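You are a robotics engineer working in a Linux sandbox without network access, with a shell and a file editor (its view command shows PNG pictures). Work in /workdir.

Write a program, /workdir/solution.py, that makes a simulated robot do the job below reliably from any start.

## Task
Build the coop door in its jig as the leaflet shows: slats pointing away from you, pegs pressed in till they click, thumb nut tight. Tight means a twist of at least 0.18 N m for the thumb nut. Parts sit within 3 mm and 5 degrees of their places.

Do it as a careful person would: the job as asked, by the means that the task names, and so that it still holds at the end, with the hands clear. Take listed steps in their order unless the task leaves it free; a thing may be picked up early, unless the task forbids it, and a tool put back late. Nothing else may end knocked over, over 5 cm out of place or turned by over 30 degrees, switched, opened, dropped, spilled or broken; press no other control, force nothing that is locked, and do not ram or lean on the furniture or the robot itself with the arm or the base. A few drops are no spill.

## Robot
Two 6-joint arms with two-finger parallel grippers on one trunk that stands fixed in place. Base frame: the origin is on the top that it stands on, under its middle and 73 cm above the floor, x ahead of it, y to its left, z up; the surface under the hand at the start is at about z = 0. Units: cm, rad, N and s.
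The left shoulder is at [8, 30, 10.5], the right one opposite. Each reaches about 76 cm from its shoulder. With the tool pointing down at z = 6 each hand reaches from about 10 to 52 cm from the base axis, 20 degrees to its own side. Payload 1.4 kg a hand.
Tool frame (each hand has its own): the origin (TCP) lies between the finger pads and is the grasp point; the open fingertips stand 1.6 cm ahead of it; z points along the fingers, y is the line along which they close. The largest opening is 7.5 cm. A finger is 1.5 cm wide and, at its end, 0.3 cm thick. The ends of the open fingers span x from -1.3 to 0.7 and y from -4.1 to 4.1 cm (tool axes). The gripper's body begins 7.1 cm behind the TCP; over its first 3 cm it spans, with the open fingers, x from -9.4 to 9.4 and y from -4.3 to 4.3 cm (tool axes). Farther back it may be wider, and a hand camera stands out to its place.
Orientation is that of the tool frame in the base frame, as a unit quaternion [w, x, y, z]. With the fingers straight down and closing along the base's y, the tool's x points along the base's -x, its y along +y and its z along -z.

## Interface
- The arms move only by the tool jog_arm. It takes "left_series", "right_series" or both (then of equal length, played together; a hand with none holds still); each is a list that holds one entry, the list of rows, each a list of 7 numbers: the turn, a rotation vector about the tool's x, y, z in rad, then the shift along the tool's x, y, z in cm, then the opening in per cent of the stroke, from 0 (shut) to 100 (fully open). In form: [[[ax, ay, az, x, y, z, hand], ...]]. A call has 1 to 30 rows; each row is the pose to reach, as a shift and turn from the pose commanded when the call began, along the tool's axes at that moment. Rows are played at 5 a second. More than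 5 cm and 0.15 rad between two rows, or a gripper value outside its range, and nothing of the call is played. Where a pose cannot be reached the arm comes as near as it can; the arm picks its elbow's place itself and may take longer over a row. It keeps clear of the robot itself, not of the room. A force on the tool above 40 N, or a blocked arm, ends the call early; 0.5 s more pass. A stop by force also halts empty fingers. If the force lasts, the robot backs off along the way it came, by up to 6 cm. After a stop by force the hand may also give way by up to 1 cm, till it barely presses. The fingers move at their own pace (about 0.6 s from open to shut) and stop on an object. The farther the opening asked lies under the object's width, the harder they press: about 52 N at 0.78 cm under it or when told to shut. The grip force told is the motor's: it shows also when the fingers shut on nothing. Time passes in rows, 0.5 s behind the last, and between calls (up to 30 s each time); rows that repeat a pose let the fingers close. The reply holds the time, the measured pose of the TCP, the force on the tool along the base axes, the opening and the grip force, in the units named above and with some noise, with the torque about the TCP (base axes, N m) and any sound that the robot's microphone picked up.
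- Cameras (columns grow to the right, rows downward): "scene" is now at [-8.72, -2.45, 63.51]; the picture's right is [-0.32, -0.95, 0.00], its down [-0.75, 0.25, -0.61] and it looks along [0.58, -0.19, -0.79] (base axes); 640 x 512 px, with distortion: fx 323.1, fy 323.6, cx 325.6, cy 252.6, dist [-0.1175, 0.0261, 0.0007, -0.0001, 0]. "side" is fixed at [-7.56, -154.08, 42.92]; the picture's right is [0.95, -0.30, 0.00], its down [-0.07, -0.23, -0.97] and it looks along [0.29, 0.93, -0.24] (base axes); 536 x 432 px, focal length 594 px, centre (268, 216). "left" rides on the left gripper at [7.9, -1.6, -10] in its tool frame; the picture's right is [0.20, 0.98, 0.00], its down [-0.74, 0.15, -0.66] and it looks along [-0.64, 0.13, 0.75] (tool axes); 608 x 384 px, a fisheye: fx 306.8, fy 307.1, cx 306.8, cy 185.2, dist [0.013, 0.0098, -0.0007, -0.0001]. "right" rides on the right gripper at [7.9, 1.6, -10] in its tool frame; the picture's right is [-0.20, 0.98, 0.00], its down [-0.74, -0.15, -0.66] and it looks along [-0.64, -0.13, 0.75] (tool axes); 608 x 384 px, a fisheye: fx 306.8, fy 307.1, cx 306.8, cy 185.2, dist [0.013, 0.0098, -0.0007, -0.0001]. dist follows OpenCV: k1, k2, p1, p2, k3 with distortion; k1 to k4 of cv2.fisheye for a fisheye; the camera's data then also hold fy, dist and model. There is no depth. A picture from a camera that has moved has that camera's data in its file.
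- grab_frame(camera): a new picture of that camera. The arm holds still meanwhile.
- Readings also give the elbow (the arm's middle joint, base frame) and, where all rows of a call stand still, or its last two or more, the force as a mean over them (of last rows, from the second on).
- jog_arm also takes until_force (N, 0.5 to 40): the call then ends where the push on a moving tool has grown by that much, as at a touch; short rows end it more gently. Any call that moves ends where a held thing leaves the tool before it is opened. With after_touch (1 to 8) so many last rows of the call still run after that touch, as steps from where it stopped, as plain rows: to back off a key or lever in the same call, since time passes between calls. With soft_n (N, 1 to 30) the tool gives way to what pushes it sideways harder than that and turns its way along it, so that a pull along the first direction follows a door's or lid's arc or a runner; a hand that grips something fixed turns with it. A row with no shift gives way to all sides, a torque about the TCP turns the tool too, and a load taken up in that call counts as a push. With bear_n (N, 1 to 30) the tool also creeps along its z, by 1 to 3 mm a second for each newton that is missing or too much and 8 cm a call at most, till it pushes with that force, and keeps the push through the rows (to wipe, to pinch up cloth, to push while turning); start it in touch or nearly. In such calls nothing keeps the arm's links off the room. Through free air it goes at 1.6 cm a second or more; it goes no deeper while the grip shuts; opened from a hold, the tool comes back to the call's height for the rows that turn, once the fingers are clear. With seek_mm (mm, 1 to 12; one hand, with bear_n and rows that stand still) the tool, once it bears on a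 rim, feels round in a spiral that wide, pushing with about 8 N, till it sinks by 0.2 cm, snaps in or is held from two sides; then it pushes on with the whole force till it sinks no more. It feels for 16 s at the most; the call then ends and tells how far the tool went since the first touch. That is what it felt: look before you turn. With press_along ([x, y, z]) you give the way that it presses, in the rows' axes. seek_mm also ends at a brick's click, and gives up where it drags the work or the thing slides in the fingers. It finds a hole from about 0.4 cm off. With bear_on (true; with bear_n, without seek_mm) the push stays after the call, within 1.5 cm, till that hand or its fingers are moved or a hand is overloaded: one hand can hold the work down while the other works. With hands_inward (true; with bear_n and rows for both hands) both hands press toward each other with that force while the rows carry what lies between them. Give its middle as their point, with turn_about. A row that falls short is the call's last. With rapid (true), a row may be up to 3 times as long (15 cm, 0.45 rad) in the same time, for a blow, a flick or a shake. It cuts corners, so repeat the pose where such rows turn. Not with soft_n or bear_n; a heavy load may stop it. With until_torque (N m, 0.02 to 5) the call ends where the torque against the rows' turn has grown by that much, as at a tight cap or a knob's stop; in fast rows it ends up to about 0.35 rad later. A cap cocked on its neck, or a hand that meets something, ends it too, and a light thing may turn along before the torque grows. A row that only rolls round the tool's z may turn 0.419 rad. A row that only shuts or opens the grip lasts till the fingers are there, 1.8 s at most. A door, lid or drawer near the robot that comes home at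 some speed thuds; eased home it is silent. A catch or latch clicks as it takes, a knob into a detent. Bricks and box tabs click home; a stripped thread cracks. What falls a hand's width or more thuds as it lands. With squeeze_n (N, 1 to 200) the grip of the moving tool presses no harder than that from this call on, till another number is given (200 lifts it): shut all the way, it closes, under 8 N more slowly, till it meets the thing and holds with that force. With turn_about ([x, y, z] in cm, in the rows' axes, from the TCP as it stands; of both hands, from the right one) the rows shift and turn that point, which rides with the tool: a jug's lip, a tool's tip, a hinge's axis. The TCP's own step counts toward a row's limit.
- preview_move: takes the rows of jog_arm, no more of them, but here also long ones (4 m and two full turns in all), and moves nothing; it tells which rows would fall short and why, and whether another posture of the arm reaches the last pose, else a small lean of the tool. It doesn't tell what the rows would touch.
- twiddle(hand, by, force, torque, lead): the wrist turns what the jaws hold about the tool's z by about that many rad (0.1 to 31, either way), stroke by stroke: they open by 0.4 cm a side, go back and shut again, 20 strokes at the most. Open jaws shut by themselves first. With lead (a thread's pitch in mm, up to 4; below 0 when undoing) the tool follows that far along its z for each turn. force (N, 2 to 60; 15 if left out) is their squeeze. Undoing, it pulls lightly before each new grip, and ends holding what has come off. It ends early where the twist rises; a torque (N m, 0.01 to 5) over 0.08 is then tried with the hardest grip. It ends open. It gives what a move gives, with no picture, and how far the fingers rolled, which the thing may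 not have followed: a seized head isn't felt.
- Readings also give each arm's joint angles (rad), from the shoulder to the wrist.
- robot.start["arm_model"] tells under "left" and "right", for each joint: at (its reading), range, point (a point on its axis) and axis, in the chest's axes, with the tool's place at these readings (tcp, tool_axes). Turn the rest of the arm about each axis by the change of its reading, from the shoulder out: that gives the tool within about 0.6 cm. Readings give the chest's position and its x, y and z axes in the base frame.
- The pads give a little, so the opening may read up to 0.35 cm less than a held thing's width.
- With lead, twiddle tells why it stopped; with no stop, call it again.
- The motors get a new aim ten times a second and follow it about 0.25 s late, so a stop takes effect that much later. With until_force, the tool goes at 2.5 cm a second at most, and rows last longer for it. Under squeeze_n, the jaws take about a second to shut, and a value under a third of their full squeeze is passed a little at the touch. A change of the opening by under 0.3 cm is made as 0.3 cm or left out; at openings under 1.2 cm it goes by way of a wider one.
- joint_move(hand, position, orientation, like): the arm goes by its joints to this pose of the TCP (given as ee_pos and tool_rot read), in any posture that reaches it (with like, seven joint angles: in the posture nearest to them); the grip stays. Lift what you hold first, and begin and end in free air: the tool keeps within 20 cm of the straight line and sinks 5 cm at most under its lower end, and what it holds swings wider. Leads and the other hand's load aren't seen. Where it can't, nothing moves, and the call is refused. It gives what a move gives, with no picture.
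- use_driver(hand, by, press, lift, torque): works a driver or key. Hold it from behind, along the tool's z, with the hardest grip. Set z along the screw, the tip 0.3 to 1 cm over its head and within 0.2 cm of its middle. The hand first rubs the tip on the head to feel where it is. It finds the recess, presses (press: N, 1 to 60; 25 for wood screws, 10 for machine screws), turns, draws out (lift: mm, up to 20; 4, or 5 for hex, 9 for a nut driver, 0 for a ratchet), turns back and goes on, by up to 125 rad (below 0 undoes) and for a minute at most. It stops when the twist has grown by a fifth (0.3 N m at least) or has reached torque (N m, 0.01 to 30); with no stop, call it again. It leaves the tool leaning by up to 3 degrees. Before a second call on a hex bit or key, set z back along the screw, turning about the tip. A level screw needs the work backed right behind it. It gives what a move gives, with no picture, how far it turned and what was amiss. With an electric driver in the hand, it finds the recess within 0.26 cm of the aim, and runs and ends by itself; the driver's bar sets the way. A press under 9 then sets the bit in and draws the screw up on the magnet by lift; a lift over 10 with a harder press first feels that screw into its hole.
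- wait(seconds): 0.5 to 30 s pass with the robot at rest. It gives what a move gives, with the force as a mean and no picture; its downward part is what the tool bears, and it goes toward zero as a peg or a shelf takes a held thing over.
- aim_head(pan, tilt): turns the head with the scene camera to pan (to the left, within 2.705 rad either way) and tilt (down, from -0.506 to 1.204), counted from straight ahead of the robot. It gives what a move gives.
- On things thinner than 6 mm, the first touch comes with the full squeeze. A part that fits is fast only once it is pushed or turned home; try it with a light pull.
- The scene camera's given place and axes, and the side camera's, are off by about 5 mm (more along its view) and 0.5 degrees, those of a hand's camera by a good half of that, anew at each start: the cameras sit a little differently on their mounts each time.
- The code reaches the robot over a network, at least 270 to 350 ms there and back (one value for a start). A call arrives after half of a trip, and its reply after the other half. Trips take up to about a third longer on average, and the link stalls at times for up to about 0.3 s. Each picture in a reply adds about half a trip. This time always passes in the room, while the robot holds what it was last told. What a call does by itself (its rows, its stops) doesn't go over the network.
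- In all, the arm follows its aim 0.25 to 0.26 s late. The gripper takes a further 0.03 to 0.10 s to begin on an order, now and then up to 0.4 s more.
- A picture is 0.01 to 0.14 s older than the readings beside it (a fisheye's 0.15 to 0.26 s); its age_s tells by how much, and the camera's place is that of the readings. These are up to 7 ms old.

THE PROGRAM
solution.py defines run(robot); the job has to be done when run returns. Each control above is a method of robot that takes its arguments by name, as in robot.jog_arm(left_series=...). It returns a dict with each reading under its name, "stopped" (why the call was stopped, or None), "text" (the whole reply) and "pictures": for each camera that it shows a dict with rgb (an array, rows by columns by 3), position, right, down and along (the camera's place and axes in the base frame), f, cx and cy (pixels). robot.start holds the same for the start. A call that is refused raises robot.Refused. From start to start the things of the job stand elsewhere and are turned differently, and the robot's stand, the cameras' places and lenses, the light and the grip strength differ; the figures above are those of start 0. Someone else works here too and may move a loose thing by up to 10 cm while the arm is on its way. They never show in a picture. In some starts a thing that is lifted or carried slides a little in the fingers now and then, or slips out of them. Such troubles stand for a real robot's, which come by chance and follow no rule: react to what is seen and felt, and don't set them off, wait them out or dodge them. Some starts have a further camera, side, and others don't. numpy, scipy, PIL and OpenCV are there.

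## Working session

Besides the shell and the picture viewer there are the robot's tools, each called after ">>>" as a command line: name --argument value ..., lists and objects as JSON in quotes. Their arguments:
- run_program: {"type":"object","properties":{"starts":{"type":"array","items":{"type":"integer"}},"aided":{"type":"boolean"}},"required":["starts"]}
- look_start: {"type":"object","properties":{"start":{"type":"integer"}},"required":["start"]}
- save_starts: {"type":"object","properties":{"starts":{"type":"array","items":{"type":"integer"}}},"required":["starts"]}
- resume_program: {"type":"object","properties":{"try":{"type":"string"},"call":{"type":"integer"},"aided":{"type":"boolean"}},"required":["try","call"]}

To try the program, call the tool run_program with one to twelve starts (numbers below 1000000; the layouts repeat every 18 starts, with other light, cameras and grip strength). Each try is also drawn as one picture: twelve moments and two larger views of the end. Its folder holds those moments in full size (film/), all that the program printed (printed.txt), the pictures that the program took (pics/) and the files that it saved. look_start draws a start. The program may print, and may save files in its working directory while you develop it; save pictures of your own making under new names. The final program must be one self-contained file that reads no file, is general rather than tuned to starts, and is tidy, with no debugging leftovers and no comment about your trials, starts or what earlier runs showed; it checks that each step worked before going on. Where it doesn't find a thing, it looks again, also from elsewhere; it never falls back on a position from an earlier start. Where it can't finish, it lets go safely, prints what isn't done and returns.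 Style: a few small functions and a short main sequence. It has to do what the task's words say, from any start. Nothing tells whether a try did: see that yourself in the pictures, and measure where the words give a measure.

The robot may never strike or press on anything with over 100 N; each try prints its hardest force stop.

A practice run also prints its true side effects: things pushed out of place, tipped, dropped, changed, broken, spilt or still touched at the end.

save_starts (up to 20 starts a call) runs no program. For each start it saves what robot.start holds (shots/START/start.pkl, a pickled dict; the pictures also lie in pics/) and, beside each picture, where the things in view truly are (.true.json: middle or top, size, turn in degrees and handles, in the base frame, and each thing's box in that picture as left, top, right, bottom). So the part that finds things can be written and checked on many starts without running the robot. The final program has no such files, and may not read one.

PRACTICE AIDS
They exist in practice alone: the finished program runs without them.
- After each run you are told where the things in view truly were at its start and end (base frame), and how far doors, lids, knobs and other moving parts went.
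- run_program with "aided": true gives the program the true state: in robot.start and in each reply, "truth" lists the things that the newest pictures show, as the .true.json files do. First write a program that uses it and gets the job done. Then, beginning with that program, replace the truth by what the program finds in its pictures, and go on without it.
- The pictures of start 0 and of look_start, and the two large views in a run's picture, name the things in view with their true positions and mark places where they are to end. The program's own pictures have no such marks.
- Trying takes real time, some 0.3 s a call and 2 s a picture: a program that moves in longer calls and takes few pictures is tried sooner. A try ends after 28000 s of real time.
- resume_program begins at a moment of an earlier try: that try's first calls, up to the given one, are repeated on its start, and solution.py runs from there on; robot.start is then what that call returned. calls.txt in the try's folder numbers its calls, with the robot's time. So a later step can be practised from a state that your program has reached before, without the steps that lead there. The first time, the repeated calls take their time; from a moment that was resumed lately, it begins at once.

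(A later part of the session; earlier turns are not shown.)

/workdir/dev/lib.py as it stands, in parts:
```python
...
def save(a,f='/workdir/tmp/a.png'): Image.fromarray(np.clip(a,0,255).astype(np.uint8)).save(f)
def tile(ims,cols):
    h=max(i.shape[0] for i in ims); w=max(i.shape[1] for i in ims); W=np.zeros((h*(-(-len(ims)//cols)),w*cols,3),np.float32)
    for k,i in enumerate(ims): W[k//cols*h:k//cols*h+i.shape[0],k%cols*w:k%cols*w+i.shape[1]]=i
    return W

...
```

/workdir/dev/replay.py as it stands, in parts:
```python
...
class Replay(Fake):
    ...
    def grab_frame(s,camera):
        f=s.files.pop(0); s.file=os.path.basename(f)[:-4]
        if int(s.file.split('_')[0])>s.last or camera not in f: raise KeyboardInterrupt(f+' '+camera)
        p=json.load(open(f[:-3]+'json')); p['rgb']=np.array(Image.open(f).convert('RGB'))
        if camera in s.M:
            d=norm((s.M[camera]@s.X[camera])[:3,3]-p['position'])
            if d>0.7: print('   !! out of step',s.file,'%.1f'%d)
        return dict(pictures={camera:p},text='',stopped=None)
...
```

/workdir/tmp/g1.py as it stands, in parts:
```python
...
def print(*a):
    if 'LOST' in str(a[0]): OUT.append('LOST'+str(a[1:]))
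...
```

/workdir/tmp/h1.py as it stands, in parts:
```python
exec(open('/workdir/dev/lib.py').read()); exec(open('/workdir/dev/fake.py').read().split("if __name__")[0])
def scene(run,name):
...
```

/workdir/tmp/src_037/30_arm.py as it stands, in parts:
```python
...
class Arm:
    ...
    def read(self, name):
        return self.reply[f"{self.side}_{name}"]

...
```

>>> run_program --starts '[306,307,308,309,310,311,312,313,314,315,316,317]'

```text
start 306: the program ran to its end; ended at 2488 s after 685 calls; force stops 0; side effects: none; picture: runs/037_start306/film.png
truly, at the start (base frame, cm): pointed brace middle [37.0, -43.5, 0.8], turned 0.0 degrees; pointed slat middle [37.5, 4.8, 0.6], turned -86.0 degrees; pointed slat middle [34.4, 14.0, 0.6], turned -94.0 degrees; pointed slat middle [29.9, 23.9, 0.6], turned -86.0 degrees; pointed slat middle [42.9, 32.5, 0.6], turned -86.0 degrees; turn button middle [47.3, -49.6, 0.6], turned -75.0 degrees; wooden peg middle [39.4, -61.5, 0.7], turned 19.0 degrees; wooden peg middle [39.3, -52.5, 0.7], turned -15.0 degrees; wooden peg middle [16.3, -46.4, 0.7], turned 130.0 degrees; wooden peg middle [42.8, -72.2, 0.7], turned 4.0 degrees; wooden peg middle [30.2, -69.8, 0.7], turned -55.0 degrees; wooden peg middle [28.1, -38.7, 0.7], turned -8.0 degrees; wooden peg middle [22.0, -70.3, 0.7], turned 36.0 degrees; wooden peg middle [7.8, -49.1, 0.7], turned -22.0 degrees; thumb nut middle [46.9, -63.0, 0.8], turned 51.0 degrees; peg block middle [28.0, -57.5, 1.1], turned -90.0 degrees
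truly, at the end (base frame, cm): pointed brace middle [37.0, -19.1, 2.5], turned -58.0 degrees; pointed slat middle [37.1, -28.4, 4.0], turned -90.0 degrees; pointed slat middle [37.1, -22.1, 4.0], turned -90.0 degrees; pointed slat middle [37.1, -16.0, 4.0], turned -90.0 degrees; pointed slat middle [37.1, -9.8, 4.0], turned -90.0 degrees; turn button middle [37.0, -33.0, 5.4], turned -90.0 degrees; wooden peg middle [27.5, -22.2, 4.0], turned -85.0 degrees; wooden peg middle [46.5, -28.4, 4.0], turned -116.0 degrees; wooden peg middle [27.5, -28.4, 4.0], turned -60.0 degrees; wooden peg middle [46.5, -16.0, 4.0], turned -97.0 degrees; wooden peg middle [46.5, -9.8, 4.0], turned 76.0 degrees; wooden peg middle [27.5, -9.8, 4.0], turned 125.0 degrees; wooden peg middle [27.5, -16.0, 4.0], turned 167.0 degrees; wooden peg middle [46.5, -22.2, 4.0], turned -92.0 degrees; thumb nut middle [37.0, -33.1, 6.8], turned -26.0 degrees; peg block middle [28.0, -57.5, 1.1], turned -90.0 degrees

start 307: the program ran to its end; ended at 2264 s after 644 calls; force stops 0; side effects: none; picture: runs/037_start307/film.png
truly, at the start (base frame, cm): pointed brace middle [27.9, -41.5, 0.8], turned -179.0 degrees; pointed slat middle [43.9, 5.3, 0.6], turned -88.0 degrees; pointed slat middle [26.3, 13.2, 0.6], turned -87.0 degrees; pointed slat middle [42.5, 22.1, 0.6], turned -87.0 degrees; pointed slat middle [36.2, 34.2, 0.6], turned 86.0 degrees; turn button middle [18.7, -54.9, 0.6], turned 176.0 degrees; wooden peg middle [51.8, -61.3, 0.7], turned -30.0 degrees; wooden peg middle [56.3, -46.1, 0.7], turned 159.0 degrees; wooden peg middle [60.0, -61.2, 0.7], turned 172.0 degrees; wooden peg middle [37.0, -49.4, 0.7], turned 34.0 degrees; wooden peg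 middle [52.9, -51.6, 0.7], turned -119.0 degrees; wooden peg middle [41.0, -63.5, 0.7], turned -111.0 degrees; wooden peg middle [34.9, -69.1, 0.7], turned -170.0 degrees; wooden peg middle [39.3, -72.9, 0.7], turned 14.0 degrees; thumb nut middle [7.4, -54.7, 0.8], turned 67.0 degrees; peg block middle [28.0, -57.5, 1.1], turned -90.0 degrees
truly, at the end (base frame, cm): pointed brace middle [37.1, -19.1, 2.5], turned 122.0 degrees; pointed slat middle [37.2, -28.4, 4.0], turned -90.0 degrees; pointed slat middle [37.2, -22.2, 4.0], turned -90.0 degrees; pointed slat middle [37.2, -16.0, 4.0], turned -90.0 degrees; pointed slat middle [37.2, -9.8, 4.0], turned -90.0 degrees; turn button middle [37.1, -33.0, 5.4], turned -90.0 degrees; wooden peg middle [46.6, -22.2, 4.0], turned 100.0 degrees; wooden peg middle [27.6, -28.4, 4.0], turned -76.0 degrees; wooden peg middle [27.6, -16.0, 4.0], turned 154.0 degrees; wooden peg middle [46.6, -9.8, 4.0], turned 144.0 degrees; wooden peg middle [27.6, -22.2, 4.0], turned 126.0 degrees; wooden peg middle [46.6, -28.4, 4.0], turned -102.0 degrees; wooden peg middle [27.6, -9.8, 4.0], turned 164.0 degrees; wooden peg middle [46.6, -16.0, 4.0], turned -104.0 degrees; thumb nut middle [37.1, -33.1, 6.8], turned -136.0 degrees; peg block middle [28.0, -57.5, 1.1], turned -90.0 degrees

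start 308: the program ran to its end; ended at 2474 s after 697 calls; force stops 0; side effects: none; picture: runs/037_start308/film.png
truly, at the start (base frame, cm): pointed brace middle [46.3, -43.5, 0.8], turned 2.0 degrees; pointed slat middle [33.0, 6.4, 0.6], turned -88.0 degrees; pointed slat middle [29.4, 16.6, 0.6], turned -82.0 degrees; pointed slat middle [38.0, 37.8, 0.6], turned 91.0 degrees; pointed slat middle [34.9, 26.9, 0.6], turned -86.0 degrees; turn button middle [23.3, -73.0, 0.6], turned -154.0 degrees; wooden peg middle [54.8, -54.5, 0.7], turned -14.0 degrees; wooden peg middle [19.0, -35.6, 0.7], turned -105.0 degrees; wooden peg middle [13.7, -63.6, 0.7], turned 152.0 degrees; wooden peg middle [19.5, -64.3, 0.7], turned 101.0 degrees; wooden peg middle [47.3, -66.8, 0.7], turned -73.0 degrees; wooden peg middle [18.5, -26.0, 0.7], turned -134.0 degrees; wooden peg middle [6.6, -46.6, 0.7], turned 166.0 degrees; wooden peg middle [36.3, -49.5, 0.7], turned 138.0 degrees; thumb nut middle [36.4, -69.2, 0.8], turned -76.0 degrees; door frame middle [37.0, -19.0, 4.3], turned -90.0 degrees
truly, at the end (base frame, cm): pointed brace middle [37.1, -19.1, 2.5], turned -58.0 degrees; pointed slat middle [37.1, -28.3, 4.0], turned -90.0 degrees; pointed slat middle [37.1, -22.2, 4.0], turned -90.0 degrees; pointed slat middle [37.2, -9.8, 4.0], turned -90.0 degrees; pointed slat middle [37.1, -15.9, 4.0], turned -90.0 degrees; turn button middle [37.0, -33.1, 5.4], turned -90.0 degrees; wooden peg middle [46.5, -28.4, 4.0], turned -102.0 degrees; wooden peg middle [27.5, -16.0, 4.0], turned 126.0 degrees; wooden peg middle [27.5, -22.2, 4.0], turned 123.0 degrees; wooden peg middle [27.5, -28.4, 4.0], turned -117.0 degrees; wooden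 peg middle [46.5, -22.2, 4.0], turned -108.0 degrees; wooden peg middle [27.5, -9.8, 4.0], turned 5.0 degrees; wooden peg middle [46.5, -9.8, 4.0], turned 85.0 degrees; wooden peg middle [46.5, -16.0, 4.0], turned 135.0 degrees; thumb nut middle [37.0, -33.1, 6.8], turned 163.0 degrees; peg block middle [28.0, -57.5, 1.1], turned -90.0 degrees

start 309: the program ran to its end; ended at 2783 s after 812 calls; force stops 0; side effects: none; picture: runs/037_start309/film.png
truly, at the start (base frame, cm): pointed brace middle [29.2, -42.4, 0.8], turned 4.0 degrees; pointed slat middle [34.1, 5.3, 0.6], turned -90.0 degrees; pointed slat middle [37.7, 14.2, 0.6], turned -88.0 degrees; pointed slat middle [24.3, 22.2, 0.6], turned -88.0 degrees; pointed slat middle [45.1, 33.8, 0.6], turned -77.0 degrees; turn button middle [39.3, -51.5, 0.6], turned 121.0 degrees; wooden peg middle [41.0, -63.7, 0.7], turned 147.0 degrees; wooden peg middle [8.2, -44.9, 0.7], turned -120.0 degrees; wooden peg middle [9.5, -55.1, 0.7], turned 94.0 degrees; wooden peg middle [56.1, -47.1, 0.7], turned -162.0 degrees; wooden peg middle [19.5, -29.4, 0.7], turned 83.0 degrees; wooden peg middle [18.6, -35.1, 0.7], turned -116.0 degrees; wooden peg middle [48.0, -64.2, 0.7], turned -129.0 degrees; wooden peg middle [26.3, -71.6, 0.7], turned 161.0 degrees; thumb nut middle [46.5, -58.8, 0.8], turned 107.0 degrees; peg block middle [28.0, -57.5, 1.1], turned -90.0 degrees
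truly, at the end (base frame, cm): pointed brace middle [37.0, -19.0, 2.5], turned -58.0 degrees; pointed slat middle [37.0, -28.3, 4.0], turned -90.0 degrees; pointed slat middle [37.1, -22.1, 4.0], turned -90.0 degrees; pointed slat middle [37.0, -15.9, 4.0], turned -90.0 degrees; pointed slat middle [37.1, -9.7, 4.0], turned -90.0 degrees; turn button middle [39.3, -51.5, 0.6], turned 121.0 degrees; wooden peg middle [46.5, -22.2, 4.0], turned 65.0 degrees; wooden peg middle [46.4, -28.4, 4.0], turned -145.0 degrees; wooden peg middle [46.5, -16.0, 4.0], turned -75.0 degrees; wooden peg middle [46.9, -26.9, 5.3], turned -37.0 degrees; wooden peg middle [27.5, -15.9, 4.0], turned -94.0 degrees; wooden peg middle [27.5, -22.1, 4.0], turned 95.0 degrees; wooden peg middle [46.5, -9.8, 4.0], turned -45.0 degrees; wooden peg middle [27.4, -28.3, 4.0], turned -116.0 degrees; thumb nut middle [46.5, -58.8, 0.8], turned 107.0 degrees; peg block middle [28.0, -57.5, 1.1], turned -90.0 degrees
Not done: peg 8, turn button, thumb nut (no peg is to be found within reach).

start 310: the program ran to its end; ended at 2532 s after 720 calls; force stops 0; side effects: none; picture: runs/037_start310/film.png
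truly, at the start (base frame, cm): pointed brace middle [37.0, -43.5, 0.8], turned 0.0 degrees; pointed slat middle [36.0, 4.3, 0.6], turned 86.0 degrees; pointed slat middle [43.2, 12.7, 0.6], turned -89.0 degrees; pointed slat middle [39.4, 21.9, 0.6], turned -94.0 degrees; pointed slat middle [41.7, 34.7, 0.6], turned -68.0 degrees; turn button middle [48.2, -57.4, 0.6], turned 133.0 degrees; wooden peg middle [40.6, -59.3, 0.7], turned -46.0 degrees; wooden peg middle [61.8, -46.4, 0.7], turned 128.0 degrees; wooden peg middle [41.9, -48.0, 0.7], turned 23.0 degrees; wooden peg middle [35.4, -49.5, 0.7], turned -167.0 degrees; wooden peg middle [33.4, -40.5, 0.7], turned 176.0 degrees; wooden peg middle [8.7, -44.1, 0.7], turned -154.0 degrees; wooden peg middle [18.4, -44.2, 0.7], turned -44.0 degrees; wooden peg middle [15.9, -58.4, 0.7], turned -144.0 degrees; thumb nut middle [33.6, -73.1, 0.8], turned -134.0 degrees; peg block middle [28.0, -57.5, 1.1], turned -90.0 degrees
truly, at the end (base frame, cm): pointed brace middle [37.0, -19.1, 2.5], turned -58.0 degrees; pointed slat middle [37.1, -28.4, 4.0], turned -90.0 degrees; pointed slat middle [37.1, -22.2, 4.0], turned -90.0 degrees; pointed slat middle [37.1, -16.0, 4.0], turned -90.0 degrees; pointed slat middle [37.1, -9.8, 4.0], turned -90.0 degrees; turn button middle [37.0, -33.0, 5.4], turned 90.0 degrees; wooden peg middle [46.5, -22.2, 4.0], turned 106.0 degrees; wooden peg middle [27.5, -22.2, 4.0], turned 159.0 degrees; wooden peg middle [46.5, -16.0, 4.0], turned 134.0 degrees; wooden peg middle [46.5, -9.8, 4.0], turned 164.0 degrees; wooden peg middle [46.5, -28.4, 4.0], turned 64.0 degrees; wooden peg middle [27.5, -16.0, 4.0], turned 145.0 degrees; wooden peg middle [27.5, -28.4, 4.0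], turned -110.0 degrees; wooden peg middle [27.5, -9.8, 4.0], turned 94.0 degrees; thumb nut middle [37.0, -33.1, 6.8], turned -134.0 degrees; peg block middle [28.0, -57.5, 1.1], turned -90.0 degrees

start 311: the program ran to its end; ended at 2490 s after 690 calls; force stops 0; side effects: none; picture: runs/037_start311/film.png
truly, at the start (base frame, cm): pointed brace middle [30.3, -42.2, 0.8], turned 2.0 degrees; pointed slat middle [37.2, 4.8, 0.6], turned -81.0 degrees; pointed slat middle [37.6, 14.3, 0.6], turned -92.0 degrees; pointed slat middle [27.4, 23.8, 0.6], turned -94.0 degrees; pointed slat middle [39.6, 35.8, 0.6], turned 97.0 degrees; turn button middle [39.9, -54.7, 0.6], turned 134.0 degrees; wooden peg middle [57.3, -39.5, 0.7], turned 64.0 degrees; wooden peg middle [7.2, -44.3, 0.7], turned -104.0 degrees; wooden peg middle [10.6, -52.9, 0.7], turned 89.0 degrees; wooden peg middle [47.7, -56.2, 0.7], turned -142.0 degrees; wooden peg middle [18.5, -51.0, 0.7], turned -131.0 degrees; wooden peg middle [12.8, -59.1, 0.7], turned -82.0 degrees; wooden peg middle [29.6, -70.1, 0.7], turned 109.0 degrees; wooden peg middle [16.0, -65.0, 0.7], turned -96.0 degrees; thumb nut middle [36.7, -69.9, 0.8], turned -64.0 degrees; door frame middle [37.0, -19.0, 4.3], turned -90.0 degrees
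truly, at the end (base frame, cm): pointed brace middle [37.1, -19.1, 2.5], turned -58.0 degrees; pointed slat middle [37.2, -28.4, 4.0], turned -90.0 degrees; pointed slat middle [37.2, -22.2, 4.0], turned -90.0 degrees; pointed slat middle [37.2, -15.9, 4.0], turned -90.0 degrees; pointed slat middle [37.2, -9.7, 4.0], turned -90.0 degrees; turn button middle [37.0, -33.0, 5.4], turned 90.0 degrees; wooden peg middle [46.6, -28.4, 4.0], turned -91.0 degrees; wooden peg middle [27.6, -28.4, 4.0], turned 165.0 degrees; wooden peg middle [27.6, -22.2, 4.0], turned 34.0 degrees; wooden peg middle [46.6, -9.8, 4.0], turned -75.0 degrees; wooden peg middle [46.6, -22.2, 4.0], turned 100.0 degrees; wooden peg middle [27.6, -16.0, 4.0], turned 114.0 degrees; wooden peg middle [27.6, -9.8, 4.0], turned 126.0 degrees; wooden peg middle [46.6, -16.0, 4.0], turned 132.0 degrees; thumb nut middle [37.1, -33.1, 6.8], turned -108.0 degrees; peg block middle [28.0, -57.5, 1.1], turned -90.0 degrees

start 312: the program ran to its end; ended at 2595 s after 743 calls; force stops 0; side effects: none; picture: runs/037_start312/film.png
truly, at the start (base frame, cm): pointed brace middle [53.4, -47.9, 0.8], turned 8.0 degrees; pointed slat middle [38.2, 2.9, 0.6], turned -95.0 degrees; pointed slat middle [30.4, 12.3, 0.6], turned 93.0 degrees; pointed slat middle [44.5, 20.2, 0.6], turned -88.0 degrees; pointed slat middle [31.8, 31.3, 0.6], turned -102.0 degrees; turn button middle [15.0, -39.5, 0.6], turned -84.0 degrees; wooden peg middle [34.0, -44.9, 0.7], turned -51.0 degrees; wooden peg middle [52.1, -54.4, 0.7], turned 91.0 degrees; wooden peg middle [37.5, -63.1, 0.7], turned 106.0 degrees; wooden peg middle [43.3, -38.5, 0.7], turned 173.0 degrees; wooden peg middle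 [40.4, -71.4, 0.7], turned 162.0 degrees; wooden peg middle [34.4, -75.3, 0.7], turned -143.0 degrees; wooden peg middle [53.6, -65.0, 0.7], turned -22.0 degrees; wooden peg middle [9.9, -44.4, 0.7], turned 75.0 degrees; thumb nut middle [42.2, -56.8, 0.8], turned 121.0 degrees; peg block middle [28.0, -57.5, 1.1], turned -90.0 degrees
truly, at the end (base frame, cm): pointed brace middle [37.1, -19.1, 2.5], turned -58.0 degrees; pointed slat middle [37.1, -28.4, 4.0], turned -90.0 degrees; pointed slat middle [37.1, -22.2, 4.0], turned -90.0 degrees; pointed slat middle [37.1, -16.0, 4.0], turned -90.0 degrees; pointed slat middle [37.1, -9.8, 4.0], turned -90.0 degrees; turn button middle [37.1, -33.1, 5.4], turned -90.0 degrees; wooden peg middle [46.5, -22.2, 4.0], turned -157.0 degrees; wooden peg middle [46.5, -9.8, 4.0], turned 145.0 degrees; wooden peg middle [27.5, -28.4, 4.0], turned -101.0 degrees; wooden peg middle [27.5, -9.8, 4.0], turned -85.0 degrees; wooden peg middle [27.5, -22.2, 4.0], turned 156.0 degrees; wooden peg middle [27.5, -16.0, 4.0], turned 85.0 degrees; wooden peg middle [46.5, -28.4, 4.0], turned -107.0 degrees; wooden peg middle [46.5, -16.0, 4.0], turned 75.0 degrees; thumb nut middle [37.0, -33.1, 6.8], turned 33.0 degrees; peg block middle [28.0, -57.5, 1.1], turned -90.0 degrees

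start 313: the program ran to its end; ended at 2571 s after 730 calls; force stops 0; side effects: none; picture: runs/037_start313/film.png
truly, at the start (base frame, cm): pointed brace middle [37.3, -43.9, 0.8], turned 3.0 degrees; pointed slat middle [34.1, 6.5, 0.6], turned -88.0 degrees; pointed slat middle [39.1, 13.8, 0.6], turned -90.0 degrees; pointed slat middle [37.1, 21.3, 0.6], turned -92.0 degrees; pointed slat middle [47.1, 30.1, 0.6], turned 93.0 degrees; turn button middle [14.3, -42.8, 0.6], turned -94.0 degrees; wooden peg middle [37.3, -57.2, 0.7], turned 29.0 degrees; wooden peg middle [36.7, -73.7, 0.7], turned 164.0 degrees; wooden peg middle [42.7, -68.6, 0.7], turned -22.0 degrees; wooden peg middle [28.3, -38.4, 0.6], turned -56.0 degrees; wooden peg middle [50.2, -58.6, 0.7], turned 127.0 degrees; wooden peg middle [5.4, -54.2, 0.7], turned 140.0 degrees; wooden peg middle [45.2, -50.1, 0.7], turned 34.0 degrees; wooden peg middle [15.2, -55.0, 0.7], turned -76.0 degrees; thumb nut middle [42.6, -55.5, 0.8], turned 179.0 degrees; peg block middle [28.0, -57.5, 1.1], turned -90.0 degrees
truly, at the end (base frame, cm): pointed brace middle [37.0, -19.1, 2.5], turned -58.0 degrees; pointed slat middle [37.1, -28.3, 4.0], turned -90.0 degrees; pointed slat middle [37.1, -22.1, 4.0], turned -90.0 degrees; pointed slat middle [37.1, -15.9, 4.0], turned -90.0 degrees; pointed slat middle [37.2, -9.7, 4.0], turned -90.0 degrees; turn button middle [37.0, -33.1, 5.4], turned -91.0 degrees; wooden peg middle [46.5, -22.2, 4.0], turned -30.0 degrees; wooden peg middle [27.5, -16.0, 4.0], turned 87.0 degrees; wooden peg middle [27.5, -22.2, 4.0], turned -131.0 degrees; wooden peg middle [27.5, -9.8, 4.0], turned 127.0 degrees; wooden peg middle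 [46.5, -16.0, 4.0], turned 77.0 degrees; wooden peg middle [27.5, -28.4, 4.0], turned -144.0 degrees; wooden peg middle [46.5, -28.4, 4.0], turned -114.0 degrees; wooden peg middle [46.5, -9.8, 4.0], turned 146.0 degrees; thumb nut middle [37.0, -33.1, 6.8], turned 85.0 degrees; peg block middle [28.0, -57.5, 1.1], turned -90.0 degrees

start 314: the program ran to its end; ended at 2773 s after 775 calls; force stops 0; side effects: none; picture: runs/037_start314/film.png
truly, at the start (base frame, cm): pointed brace middle [50.1, -59.2, 0.8], turned -89.0 degrees; pointed slat middle [46.5, 3.6, 0.6], turned -92.0 degrees; pointed slat middle [42.1, 12.6, 0.6], turned -94.0 degrees; pointed slat middle [37.6, 22.6, 0.6], turned 89.0 degrees; pointed slat middle [26.6, 30.9, 0.6], turned -87.0 degrees; turn button middle [12.0, -66.1, 0.6], turned 153.0 degrees; wooden peg middle [43.1, -47.2, 0.7], turned 179.0 degrees; wooden peg middle [32.3, -43.7, 0.7], turned 12.0 degrees; wooden peg middle [16.7, -52.8, 0.7], turned -111.0 degrees; wooden peg middle [34.4, -70.2, 0.7], turned -170.0 degrees; wooden peg middle [37.9, -57.2, 0.7], turned 0.0 degrees; wooden peg middle [18.7, -63.7, 0.7], turned 138.0 degrees; wooden peg middle [28.5, -39.5, 0.7], turned -43.0 degrees; wooden peg middle [20.1, -42.3, 0.7], turned -176.0 degrees; thumb nut middle [38.1, -40.1, 0.8], turned 54.0 degrees; peg block middle [28.0, -57.5, 1.1], turned -90.0 degrees
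truly, at the end (base frame, cm): pointed brace middle [37.0, -19.1, 2.5], turned -58.0 degrees; pointed slat middle [37.2, -28.3, 4.0], turned -90.0 degrees; pointed slat middle [37.2, -22.2, 4.0], turned -90.0 degrees; pointed slat middle [37.1, -16.0, 4.0], turned -90.0 degrees; pointed slat middle [37.1, -9.7, 4.0], turned -90.0 degrees; turn button middle [37.0, -33.1, 5.4], turned -90.0 degrees; wooden peg middle [27.5, -28.4, 4.0], turned -145.0 degrees; wooden peg middle [46.5, -28.4, 4.0], turned -96.0 degrees; wooden peg middle [46.5, -16.0, 4.0], turned -88.0 degrees; wooden peg middle [27.5, -9.8, 4.0], turned -171.0 degrees; wooden peg middle [46.5, -22.2, 4.0], turned 123.0 degrees; wooden peg middle [27.5, -16.0, 4.0], turned 148.0 degrees; wooden peg middle [46.5, -9.8, 4.0], turned 111.0 degrees; wooden peg middle [27.5, -22.2, 4.0], turned 159.0 degrees; thumb nut middle [37.0, -33.1, 6.8], turned 117.0 degrees; peg block middle [28.0, -57.5, 1.1], turned -90.0 degrees

start 315: the program ran to its end; ended at 2608 s after 714 calls; force stops 0; side effects: none; picture: runs/037_start315/film.png
truly, at the start (base frame, cm): pointed brace middle [28.2, -42.3, 0.8], turned -8.0 degrees; pointed slat middle [36.6, 5.3, 0.6], turned -87.0 degrees; pointed slat middle [28.4, 13.0, 0.6], turned -91.0 degrees; pointed slat middle [49.5, 21.3, 0.6], turned -90.0 degrees; pointed slat middle [37.5, 33.5, 0.6], turned 75.0 degrees; turn button middle [50.9, -62.9, 0.6], turned 69.0 degrees; wooden peg middle [42.7, -49.8, 0.7], turned -83.0 degrees; wooden peg middle [21.7, -68.9, 0.7], turned 156.0 degrees; wooden peg middle [36.6, -71.9, 0.7], turned 56.0 degrees; wooden peg middle [43.9, -56.9, 0.7], turned 121.0 degrees; wooden peg middle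 [14.8, -54.7, 0.7], turned -94.0 degrees; wooden peg middle [42.1, -75.1, 0.7], turned -156.0 degrees; wooden peg middle [38.7, -51.7, 0.7], turned 67.0 degrees; wooden peg middle [14.5, -61.1, 0.7], turned -115.0 degrees; thumb nut middle [48.4, -46.8, 0.8], turned -173.0 degrees; peg block middle [28.0, -57.5, 1.1], turned -90.0 degrees
truly, at the end (base frame, cm): pointed brace middle [37.0, -19.1, 2.5], turned -58.0 degrees; pointed slat middle [37.1, -28.4, 4.0], turned -90.0 degrees; pointed slat middle [37.1, -22.2, 4.0], turned -90.0 degrees; pointed slat middle [37.1, -16.0, 4.0], turned -90.0 degrees; pointed slat middle [37.1, -9.7, 4.0], turned -90.0 degrees; turn button middle [36.9, -33.1, 5.4], turned -90.0 degrees; wooden peg middle [46.4, -22.2, 4.0], turned -66.0 degrees; wooden peg middle [27.4, -22.2, 4.0], turned 36.0 degrees; wooden peg middle [27.4, -16.0, 4.0], turned 96.0 degrees; wooden peg middle [46.4, -9.8, 4.0], turned -118.0 degrees; wooden peg middle [27.4, -28.4, 4.0], turned -135.0 degrees; wooden peg middle [27.4, -9.8, 4.0], turned 156.0 degrees; wooden peg middle [46.4, -16.0, 4.0], turned 127.0 degrees; wooden peg middle [46.4, -28.4, 4.0], turned -103.0 degrees; thumb nut middle [36.9, -33.1, 6.8], turned 84.0 degrees; peg block middle [28.0, -57.5, 1.1], turned -90.0 degrees

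start 316: the program ran to its end; ended at 2797 s after 778 calls; force stops 0; side effects: none; picture: runs/037_start316/film.png
truly, at the start (base frame, cm): pointed brace middle [38.2, -44.2, 0.8], turned 1.0 degrees; pointed slat middle [35.7, 4.7, 0.6], turned -93.0 degrees; pointed slat middle [36.4, 13.4, 0.6], turned -89.0 degrees; pointed slat middle [33.4, 22.1, 0.6], turned -91.0 degrees; pointed slat middle [47.1, 33.4, 0.6], turned 81.0 degrees; turn button middle [13.5, -41.6, 0.6], turned 147.0 degrees; wooden peg middle [39.3, -38.5, 0.7], turned 159.0 degrees; wooden peg middle [44.3, -51.7, 0.7], turned 75.0 degrees; wooden peg middle [47.3, -39.3, 0.7], turned 126.0 degrees; wooden peg middle [31.1, -68.8, 0.7], turned -147.0 degrees; wooden peg middle [19.7, -57.5, 0.7], turned 102.0 degrees; wooden peg middle [36.1, -51.7, 0.7], turned -13.0 degrees; wooden peg middle [37.2, -63.7, 0.7], turned -44.0 degrees; wooden peg middle [14.2, -56.9, 0.7], turned 64.0 degrees; thumb nut middle [25.0, -75.2, 0.8], turned 83.0 degrees; peg block middle [28.0, -57.5, 1.1], turned -90.0 degrees
truly, at the end (base frame, cm): pointed brace middle [37.0, -19.1, 2.5], turned -58.0 degrees; pointed slat middle [37.1, -28.3, 4.0], turned -90.0 degrees; pointed slat middle [37.1, -22.2, 4.0], turned -90.0 degrees; pointed slat middle [37.1, -16.0, 4.0], turned -90.0 degrees; pointed slat middle [37.2, -9.8, 4.0], turned -90.0 degrees; turn button middle [37.1, -33.0, 5.4], turned -90.0 degrees; wooden peg middle [27.6, -9.8, 4.0], turned 156.0 degrees; wooden peg middle [46.6, -16.0, 4.0], turned 45.0 degrees; wooden peg middle [46.6, -22.2, 4.0], turned 65.0 degrees; wooden peg middle [27.6, -22.2, 4.0], turned -115.0 degrees; wooden peg middle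 [46.6, -9.8, 4.0], turned 104.0 degrees; wooden peg middle [46.6, -28.4, 4.0], turned -101.0 degrees; wooden peg middle [27.6, -16.0, 4.0], turned 79.0 degrees; wooden peg middle [27.6, -28.4, 4.0], turned -73.0 degrees; thumb nut middle [37.1, -33.1, 6.8], turned -143.0 degrees; peg block middle [28.0, -57.5, 1.1], turned -90.0 degrees

start 317: the program ran to its end; ended at 2478 s after 695 calls; force stops 0; side effects: none; picture: runs/037_start317/film.png
truly, at the start (base frame, cm): pointed brace middle [31.1, -43.6, 0.8], turned -180.0 degrees; pointed slat middle [29.9, 5.1, 0.6], turned -92.0 degrees; pointed slat middle [34.1, 13.0, 0.6], turned -88.0 degrees; pointed slat middle [54.0, 23.0, 0.6], turned -92.0 degrees; pointed slat middle [28.2, 33.0, 0.6], turned -80.0 degrees; turn button middle [40.2, -63.0, 0.6], turned 9.0 degrees; wooden peg middle [33.9, -69.3, 0.7], turned 172.0 degrees; wooden peg middle [46.0, -67.9, 0.7], turned -127.0 degrees; wooden peg middle [45.7, -49.2, 0.7], turned 87.0 degrees; wooden peg middle [12.2, -48.0, 0.7], turned -17.0 degrees; wooden peg middle [14.3, -68.9, 0.7], turned 139.0 degrees; wooden peg middle [49.0, -54.6, 0.7], turned -35.0 degrees; wooden peg middle [41.9, -38.7, 0.7], turned -7.0 degrees; wooden peg middle [11.4, -58.5, 0.7], turned 160.0 degrees; thumb nut middle [51.7, -64.4, 0.8], turned 11.0 degrees; peg block middle [28.0, -57.5, 1.1], turned -90.0 degrees
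truly, at the end (base frame, cm): pointed brace middle [37.0, -19.1, 2.5], turned 122.0 degrees; pointed slat middle [37.1, -28.4, 4.0], turned -90.0 degrees; pointed slat middle [37.1, -22.2, 4.0], turned -90.0 degrees; pointed slat middle [37.1, -16.0, 4.0], turned -90.0 degrees; pointed slat middle [37.2, -9.8, 4.0], turned -90.0 degrees; turn button middle [37.0, -33.0, 5.4], turned 91.0 degrees; wooden peg middle [27.5, -22.2, 4.0], turned 106.0 degrees; wooden peg middle [27.5, -28.4, 4.0], turned -106.0 degrees; wooden peg middle [46.5, -16.0, 4.0], turned 166.0 degrees; wooden peg middle [46.5, -22.2, 4.0], turned -126.0 degrees; wooden peg middle [27.5, -16.0, 4.0], turned 162.0 degrees; wooden peg middle [46.5, -28.4, 4.0], turned -106.0 degrees; wooden peg middle [27.5, -9.8, 4.0], turned 155.0 degrees; wooden peg middle [46.5, -9.8, 4.0], turned -55.0 degrees; thumb nut middle [37.0, -33.1, 6.8], turned -50.0 degrees; peg block middle [28.0, -57.5, 1.1], turned -90.0 degrees
```

```bash
cd /workdir; ls runs/037_start309/pics | grep png | sort -n | tr '\n' ' ' | cut -c560-
```

```text
ng 126_right.png 142_right.png 146_right.png 151_right.png 156_right.png 168_right.png 172_right.png 178_right.png 183_right.png 196_right.png 201_left.png 206_left.png 214_right.png 221_right.png 225_right.png 237_right.png 241_left.png 247_left.png 257_right.png 262_right.png 265_right.png 278_right.png 282_right.png 295_right.png 305_right.png 354_right.png 366_right.png 374_right.png 398_right.png 412_right.png 425_right.png 433_right.png 454_right.png 467_right.png 476_right.png 512_right.png 524_right.png 536_right.png 545_right.png 576_right.png 588_right.png 597_right.png 618_right.png 630_right.png 638_right.png 656_right.png 669_right.png 671_right.png 684_right.png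 691_right.png 694_right.png 708_right.png 711_right.png 726_right.png 733_right.png 736_right.png 749_right.png 764_right.png 772_right.png 796_scene.png 799_right.png 801_right.png 803_right.png 806_right.png 809_right.png 812_right.png 815_right.png 817_right.png 819_right.png 821_right.png 824_right.png 826_right.png 828_right.png 830_right.png 832_right.png 835_right.png 837_right.png 839_right.png 842_right.png 844_right.png 846_right.png 849_right.png 852_right.png 855_right.png 858_right.png 862_left.png 864_left.png 866_left.png 868_left.png 870_left.png 872_left.png 874_left.png 878_left.png 880_left.png 
```

View /workdir/runs/037_start309/film.png

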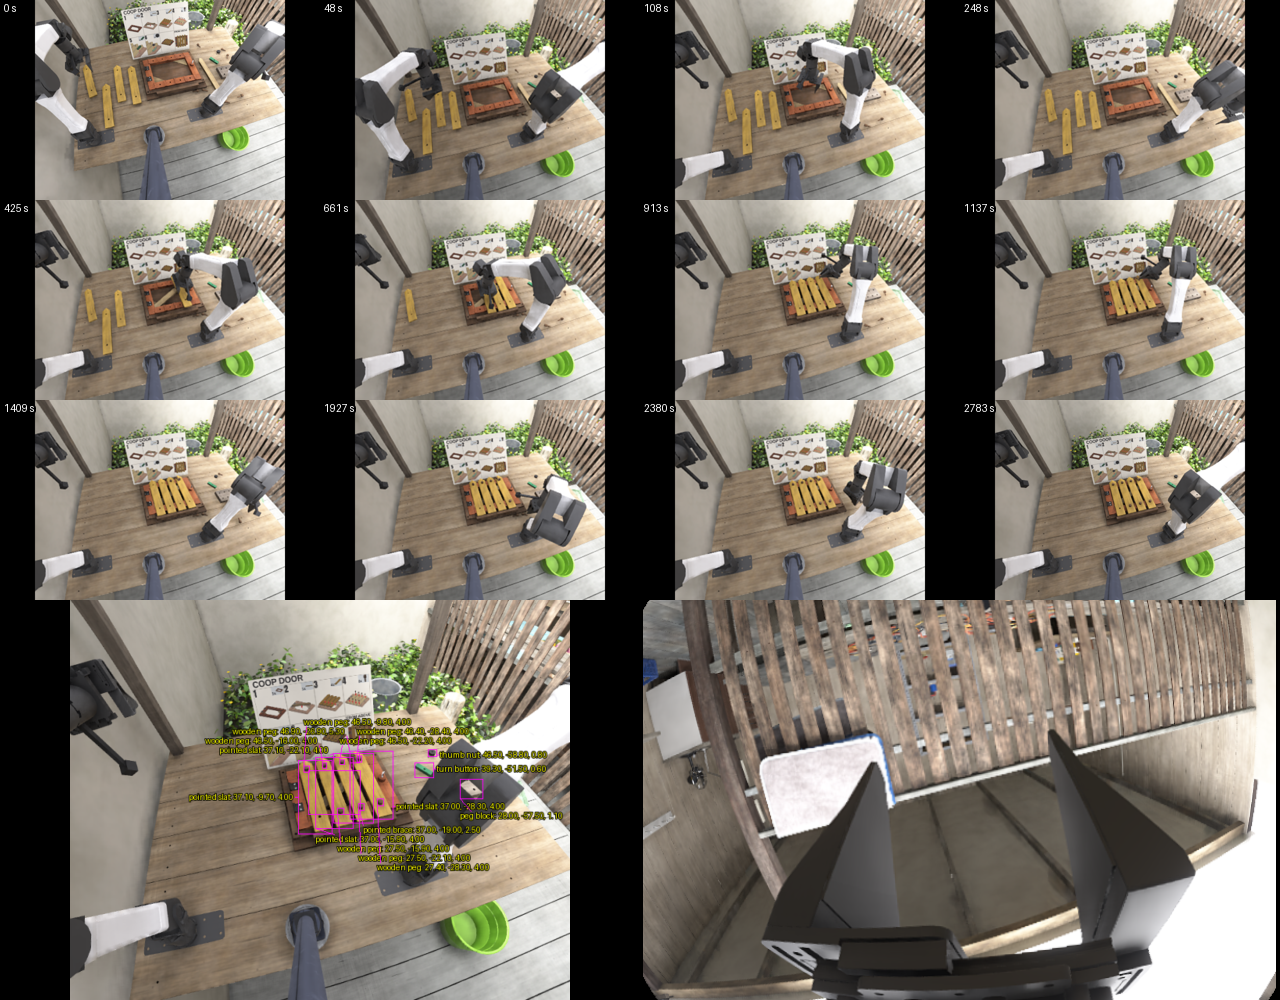

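```bash
cd /workdir && python3 - <<'E'
exec(open('dev/lib.py').read())
ims=[]
for n in ['282_right','295_right','305_right','354_right','366_right','374_right','398_right','412_right','425_right','433_right','454_right','476_right']:
    im=np.array(Image.open(f'runs/037_start309/pics/{n}.png').convert('RGB')); cv2.putText(im,n,(5,20),0,0.7,(255,0,0),2); ims.append(im)
save(tile(ims,3))
E
grep -n grab runs/037_start309/calls.txt | sed -n 58,75p; sed -n 255,335p runs/037_start309/calls.txt | awk '{printf "%s:%.1f ", $1, $2-p; p=$2}'
```

```text
220:220 768.7 s grab_frame
232:232 809.6 s grab_frame
235:235 825.0 s grab_frame
247:247 871.5 s grab_frame
257:257 908.1 s grab_frame
303:303 1055.0 s grab_frame
314:314 1091.5 s grab_frame
322:322 1117.2 s grab_frame
345:345 1191.3 s grab_frame
358:358 1236.4 s grab_frame
370:370 1280.8 s grab_frame
378:378 1307.0 s grab_frame
398:398 1372.4 s grab_frame
410:410 1412.8 s grab_frame
419:419 1444.8 s grab_frame
453:453 1569.9 s grab_frame
465:465 1614.2 s grab_frame
476:476 1649.7 s grab_frame
255:903.6 256:4.2 257:0.3 258:5.1 259:5.4 260:5.0 261:4.9 262:4.8 263:4.7 264:6.8 265:1.2 266:6.9 267:2.5 268:4.6 269:5.4 270:2.1 271:1.8 272:2.3 273:4.6 274:4.7 275:2.0 276:1.5 277:1.4 278:1.4 279:1.4 280:1.5 281:1.8 282:2.3 283:5.2 284:3.3 285:1.8 286:2.0 287:1.9 288:2.4 289:4.6 290:4.7 291:4.7 292:2.0 293:1.4 294:1.4 295:1.4 296:1.5 297:1.5 298:1.5 299:1.4 300:2.3 301:12.6 302:2.8 303:0.4 304:3.6 305:5.2 306:3.4 307:1.9 308:1.8 309:5.8 310:5.2 311:2.1 312:1.9 313:5.2 314:0.4 315:3.9 316:5.3 317:3.4 318:1.8 319:1.9 320:6.9 321:2.2 322:0.3 323:5.1 324:4.6 325:5.4 326:5.1 327:4.8 328:4.8 329:5.2 330:2.1 331:1.8 332:2.3 333:4.6 334:1.9 335:1.4 
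```

View /workdir/tmp/a.png

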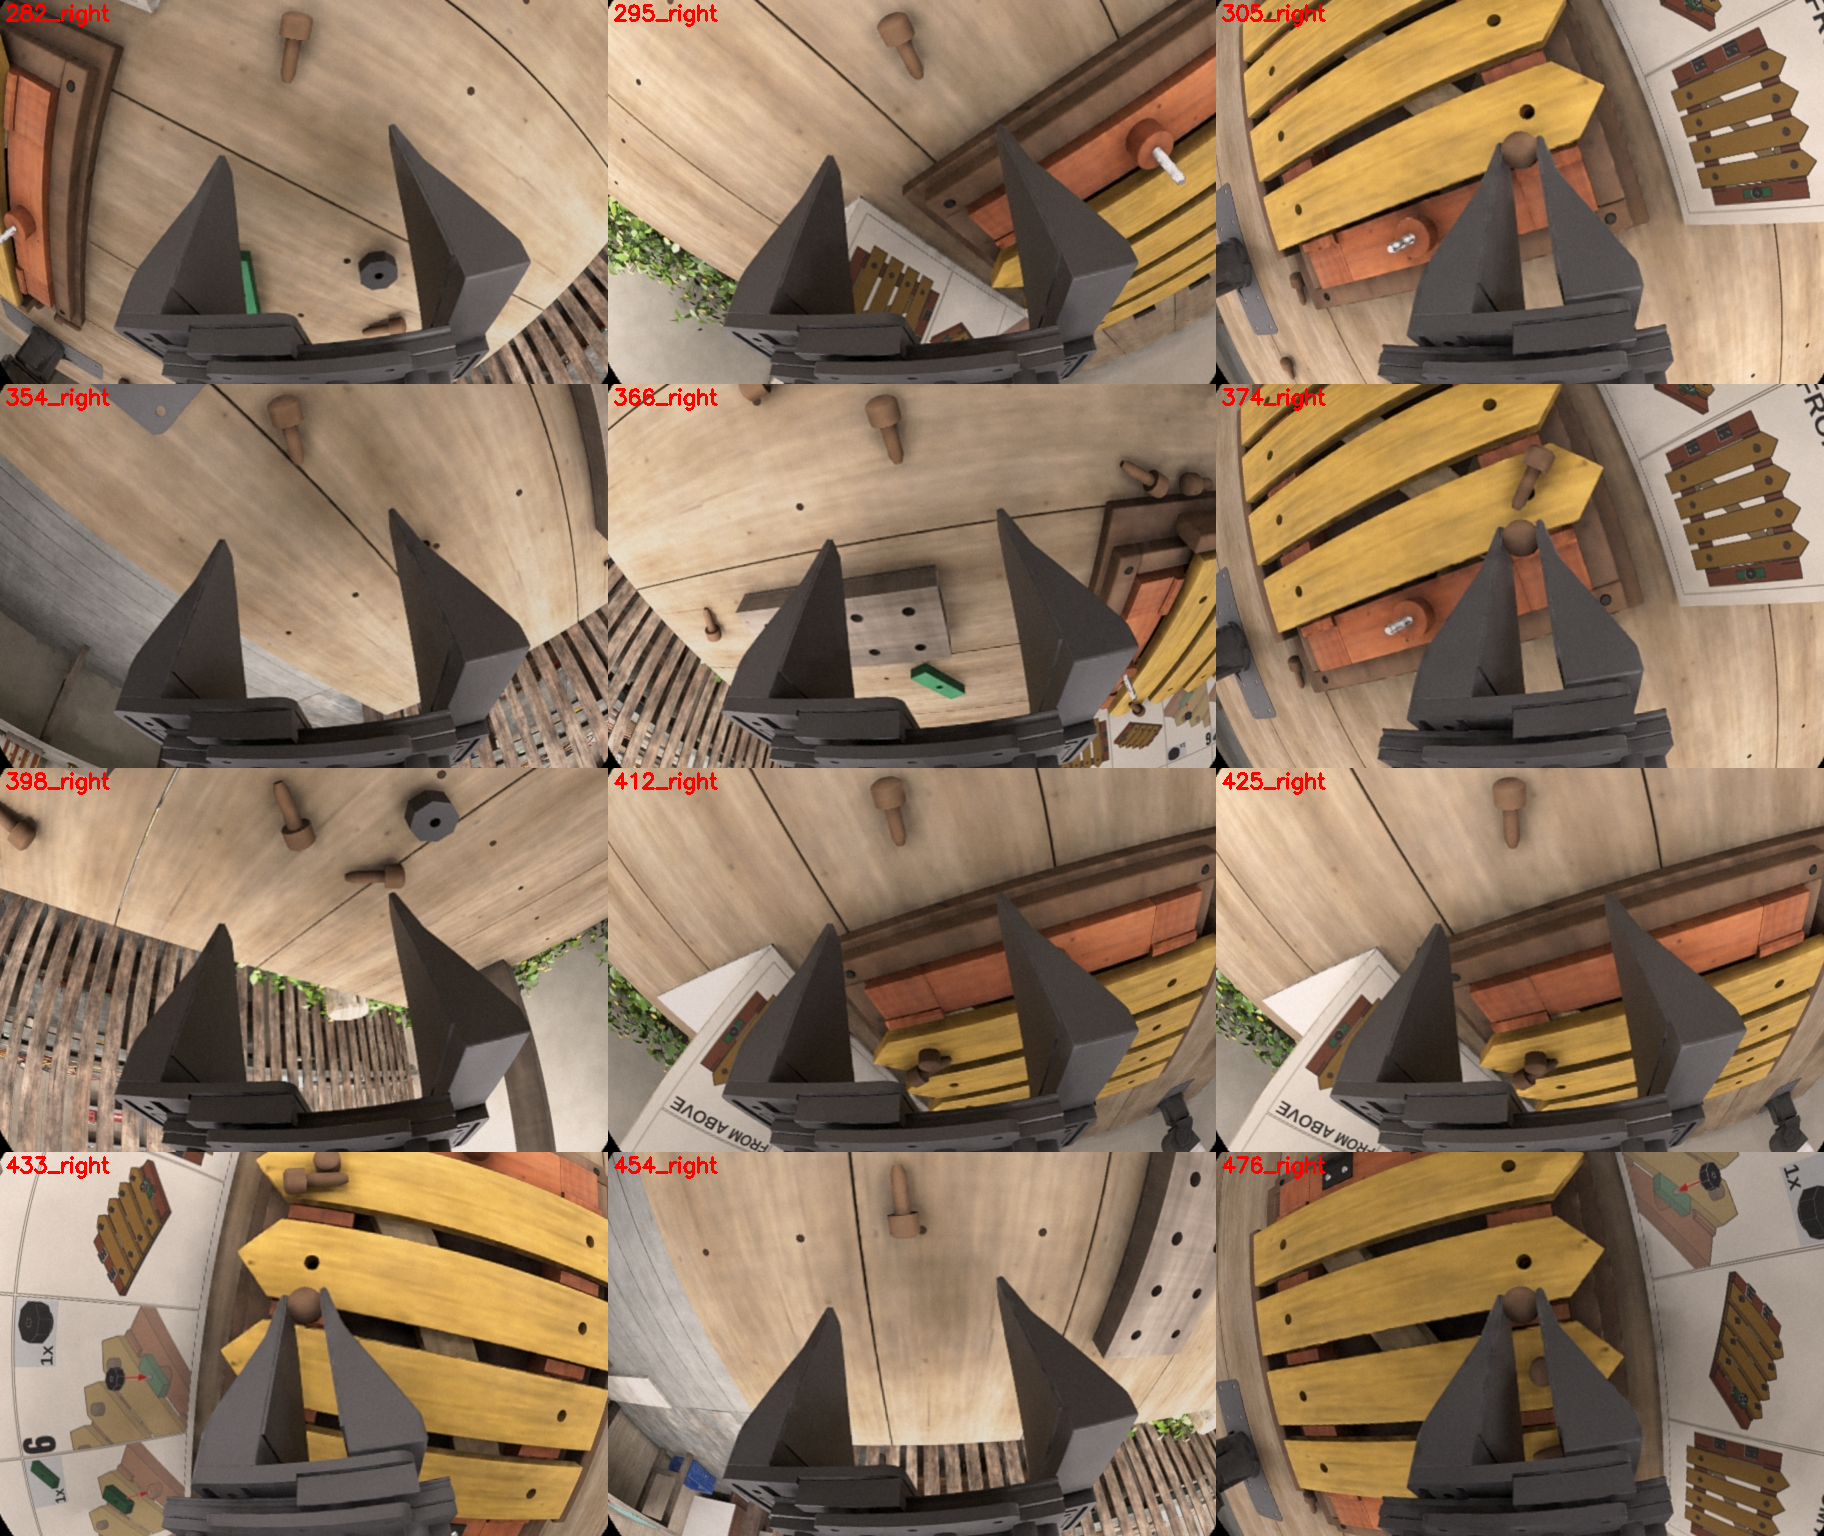

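```bash
cd /workdir && cat > solution.py <<'E'
def run(robot):
    print({k: v for k, v in robot.start.items() if k.startswith('right') or k in ('stopped', 'heard')})
    for camera in ('right', 'scene'):
        r = robot.grab_frame(camera=camera)
        print(camera, [{k: t[k] for k in t if k != 'box'} for t in r.get('truth') or [] if ('peg' in t['name'] or 'slat' in t['name']) and abs(t['centre'][1] + 28) < 4 and t['centre'][0] > 30])
E
```

```text
(no output)
```

>>> resume_program --try "037_start309" --call 269 --aided true

```text
start 309: the program ran to its end; ended at 967 s after 2 calls; force stops 0; side effects: door peg3 is still touched; picture: runs/038_start309/film.png
truly, at the start (base frame, cm): pointed brace middle [29.2, -42.4, 0.8], turned 4.0 degrees; pointed slat middle [34.1, 5.3, 0.6], turned -90.0 degrees; pointed slat middle [37.7, 14.2, 0.6], turned -88.0 degrees; pointed slat middle [24.3, 22.2, 0.6], turned -88.0 degrees; pointed slat middle [45.1, 33.8, 0.6], turned -77.0 degrees; turn button middle [39.3, -51.5, 0.6], turned 121.0 degrees; wooden peg middle [41.0, -63.7, 0.7], turned 147.0 degrees; wooden peg middle [8.2, -44.9, 0.7], turned -120.0 degrees; wooden peg middle [9.5, -55.1, 0.7], turned 94.0 degrees; wooden peg middle [56.1, -47.1, 0.7], turned -162.0 degrees; wooden peg middle [19.5, -29.4, 0.7], turned 83.0 degrees; wooden peg middle [18.6, -35.1, 0.7], turned -116.0 degrees; wooden peg middle [48.0, -64.2, 0.7], turned -129.0 degrees; wooden peg middle [26.3, -71.6, 0.7], turned 161.0 degrees; thumb nut middle [46.5, -58.8, 0.8], turned 107.0 degrees; peg block middle [28.0, -57.5, 1.1], turned -90.0 degrees
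truly, at the end (base frame, cm): pointed brace middle [37.1, -19.0, 2.5], turned -58.0 degrees; pointed slat middle [37.1, -28.3, 4.0], turned -90.0 degrees; pointed slat middle [37.1, -22.1, 4.0], turned -90.0 degrees; pointed slat middle [37.0, -15.9, 4.0], turned -90.0 degrees; pointed slat middle [37.1, -9.7, 4.0], turned -90.0 degrees; turn button middle [39.3, -51.5, 0.6], turned 121.0 degrees; wooden peg middle [41.0, -63.7, 0.7], turned 147.0 degrees; wooden peg middle [8.2, -44.9, 0.7], turned -120.0 degrees; wooden peg middle [9.5, -55.1, 0.7], turned 94.0 degrees; wooden peg middle [46.6, -28.2, 5.7], turned -115.0 degrees; wooden peg middle [19.5, -29.4, 0.7], turned 83.0 degrees; wooden peg middle [18.6, -35.1, 0.7], turned -116.0 degrees; wooden peg middle [48.0, -64.2, 0.7], turned -129.0 degrees; wooden peg middle [26.3, -71.6, 0.7], turned 161.0 degrees; thumb nut middle [46.5, -58.8, 0.8], turned 107.0 degrees; door frame middle [37.1, -19.1, 4.3], turned -90.0 degrees
{'stopped': None, 'right_ee_pos': [46.28, -29.1, 7.48], 'right_tool_rot': [-0.198, 0.724, 0.614, 0.247], 'right_wrist_force': [2.2, -0.5, 1.9], 'right_ft_torque': [0.07, -0.01, 0.0], 'right_gripper_width': 1.43, 'right_grasp_force': 47.5, 'right_joint angles': [-0.316, 0.571, 0.0, 1.529, 1.133, 0.934, 1.389], 'right_elbow': [21.51, -35.0, 32.69], "right joints allow a turn about the tool's z of": [0.524, -3.491]}
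right [{'name': 'pointed slat', 'centre': [37.1, -28.3, 4.0], 'size': [4.8, 28.2, 1.2], 'yaw': -90.0, 'tilt': 0, 'foot_top_z': [3.4, 4.6]}, {'name': 'wooden peg', 'centre': [46.6, -28.2, 5.8], 'size': [1.6, 1.6, 3.8], 'yaw': -115.0, 'tilt': 4, 'foot_top_z': [3.8, 7.7]}]
scene [{'name': 'pointed slat', 'centre': [37.1, -28.3, 4.0], 'size': [4.8, 28.2, 1.2], 'yaw': -90.0, 'tilt': 0, 'foot_top_z': [3.4, 4.6]}, {'name': 'wooden peg', 'centre': [46.6, -28.2, 5.7], 'size': [1.6, 1.6, 3.8], 'yaw': -115.0, 'tilt': 4, 'foot_top_z': [3.8, 7.7]}]
```

```bash
cd /workdir && export OMP_NUM_THREADS=1 && python3 - <<'E'
import pickle,os,glob,json
print(os.path.exists('shots/309/start.pkl'))
E
```

```text
False
```

>>> save_starts --starts '[309]'

```text
shots/309: start.pkl, pics/000_scene.true.json, pics/000_right.true.json, pics/000_left.true.json, pics/000_side.true.json
```

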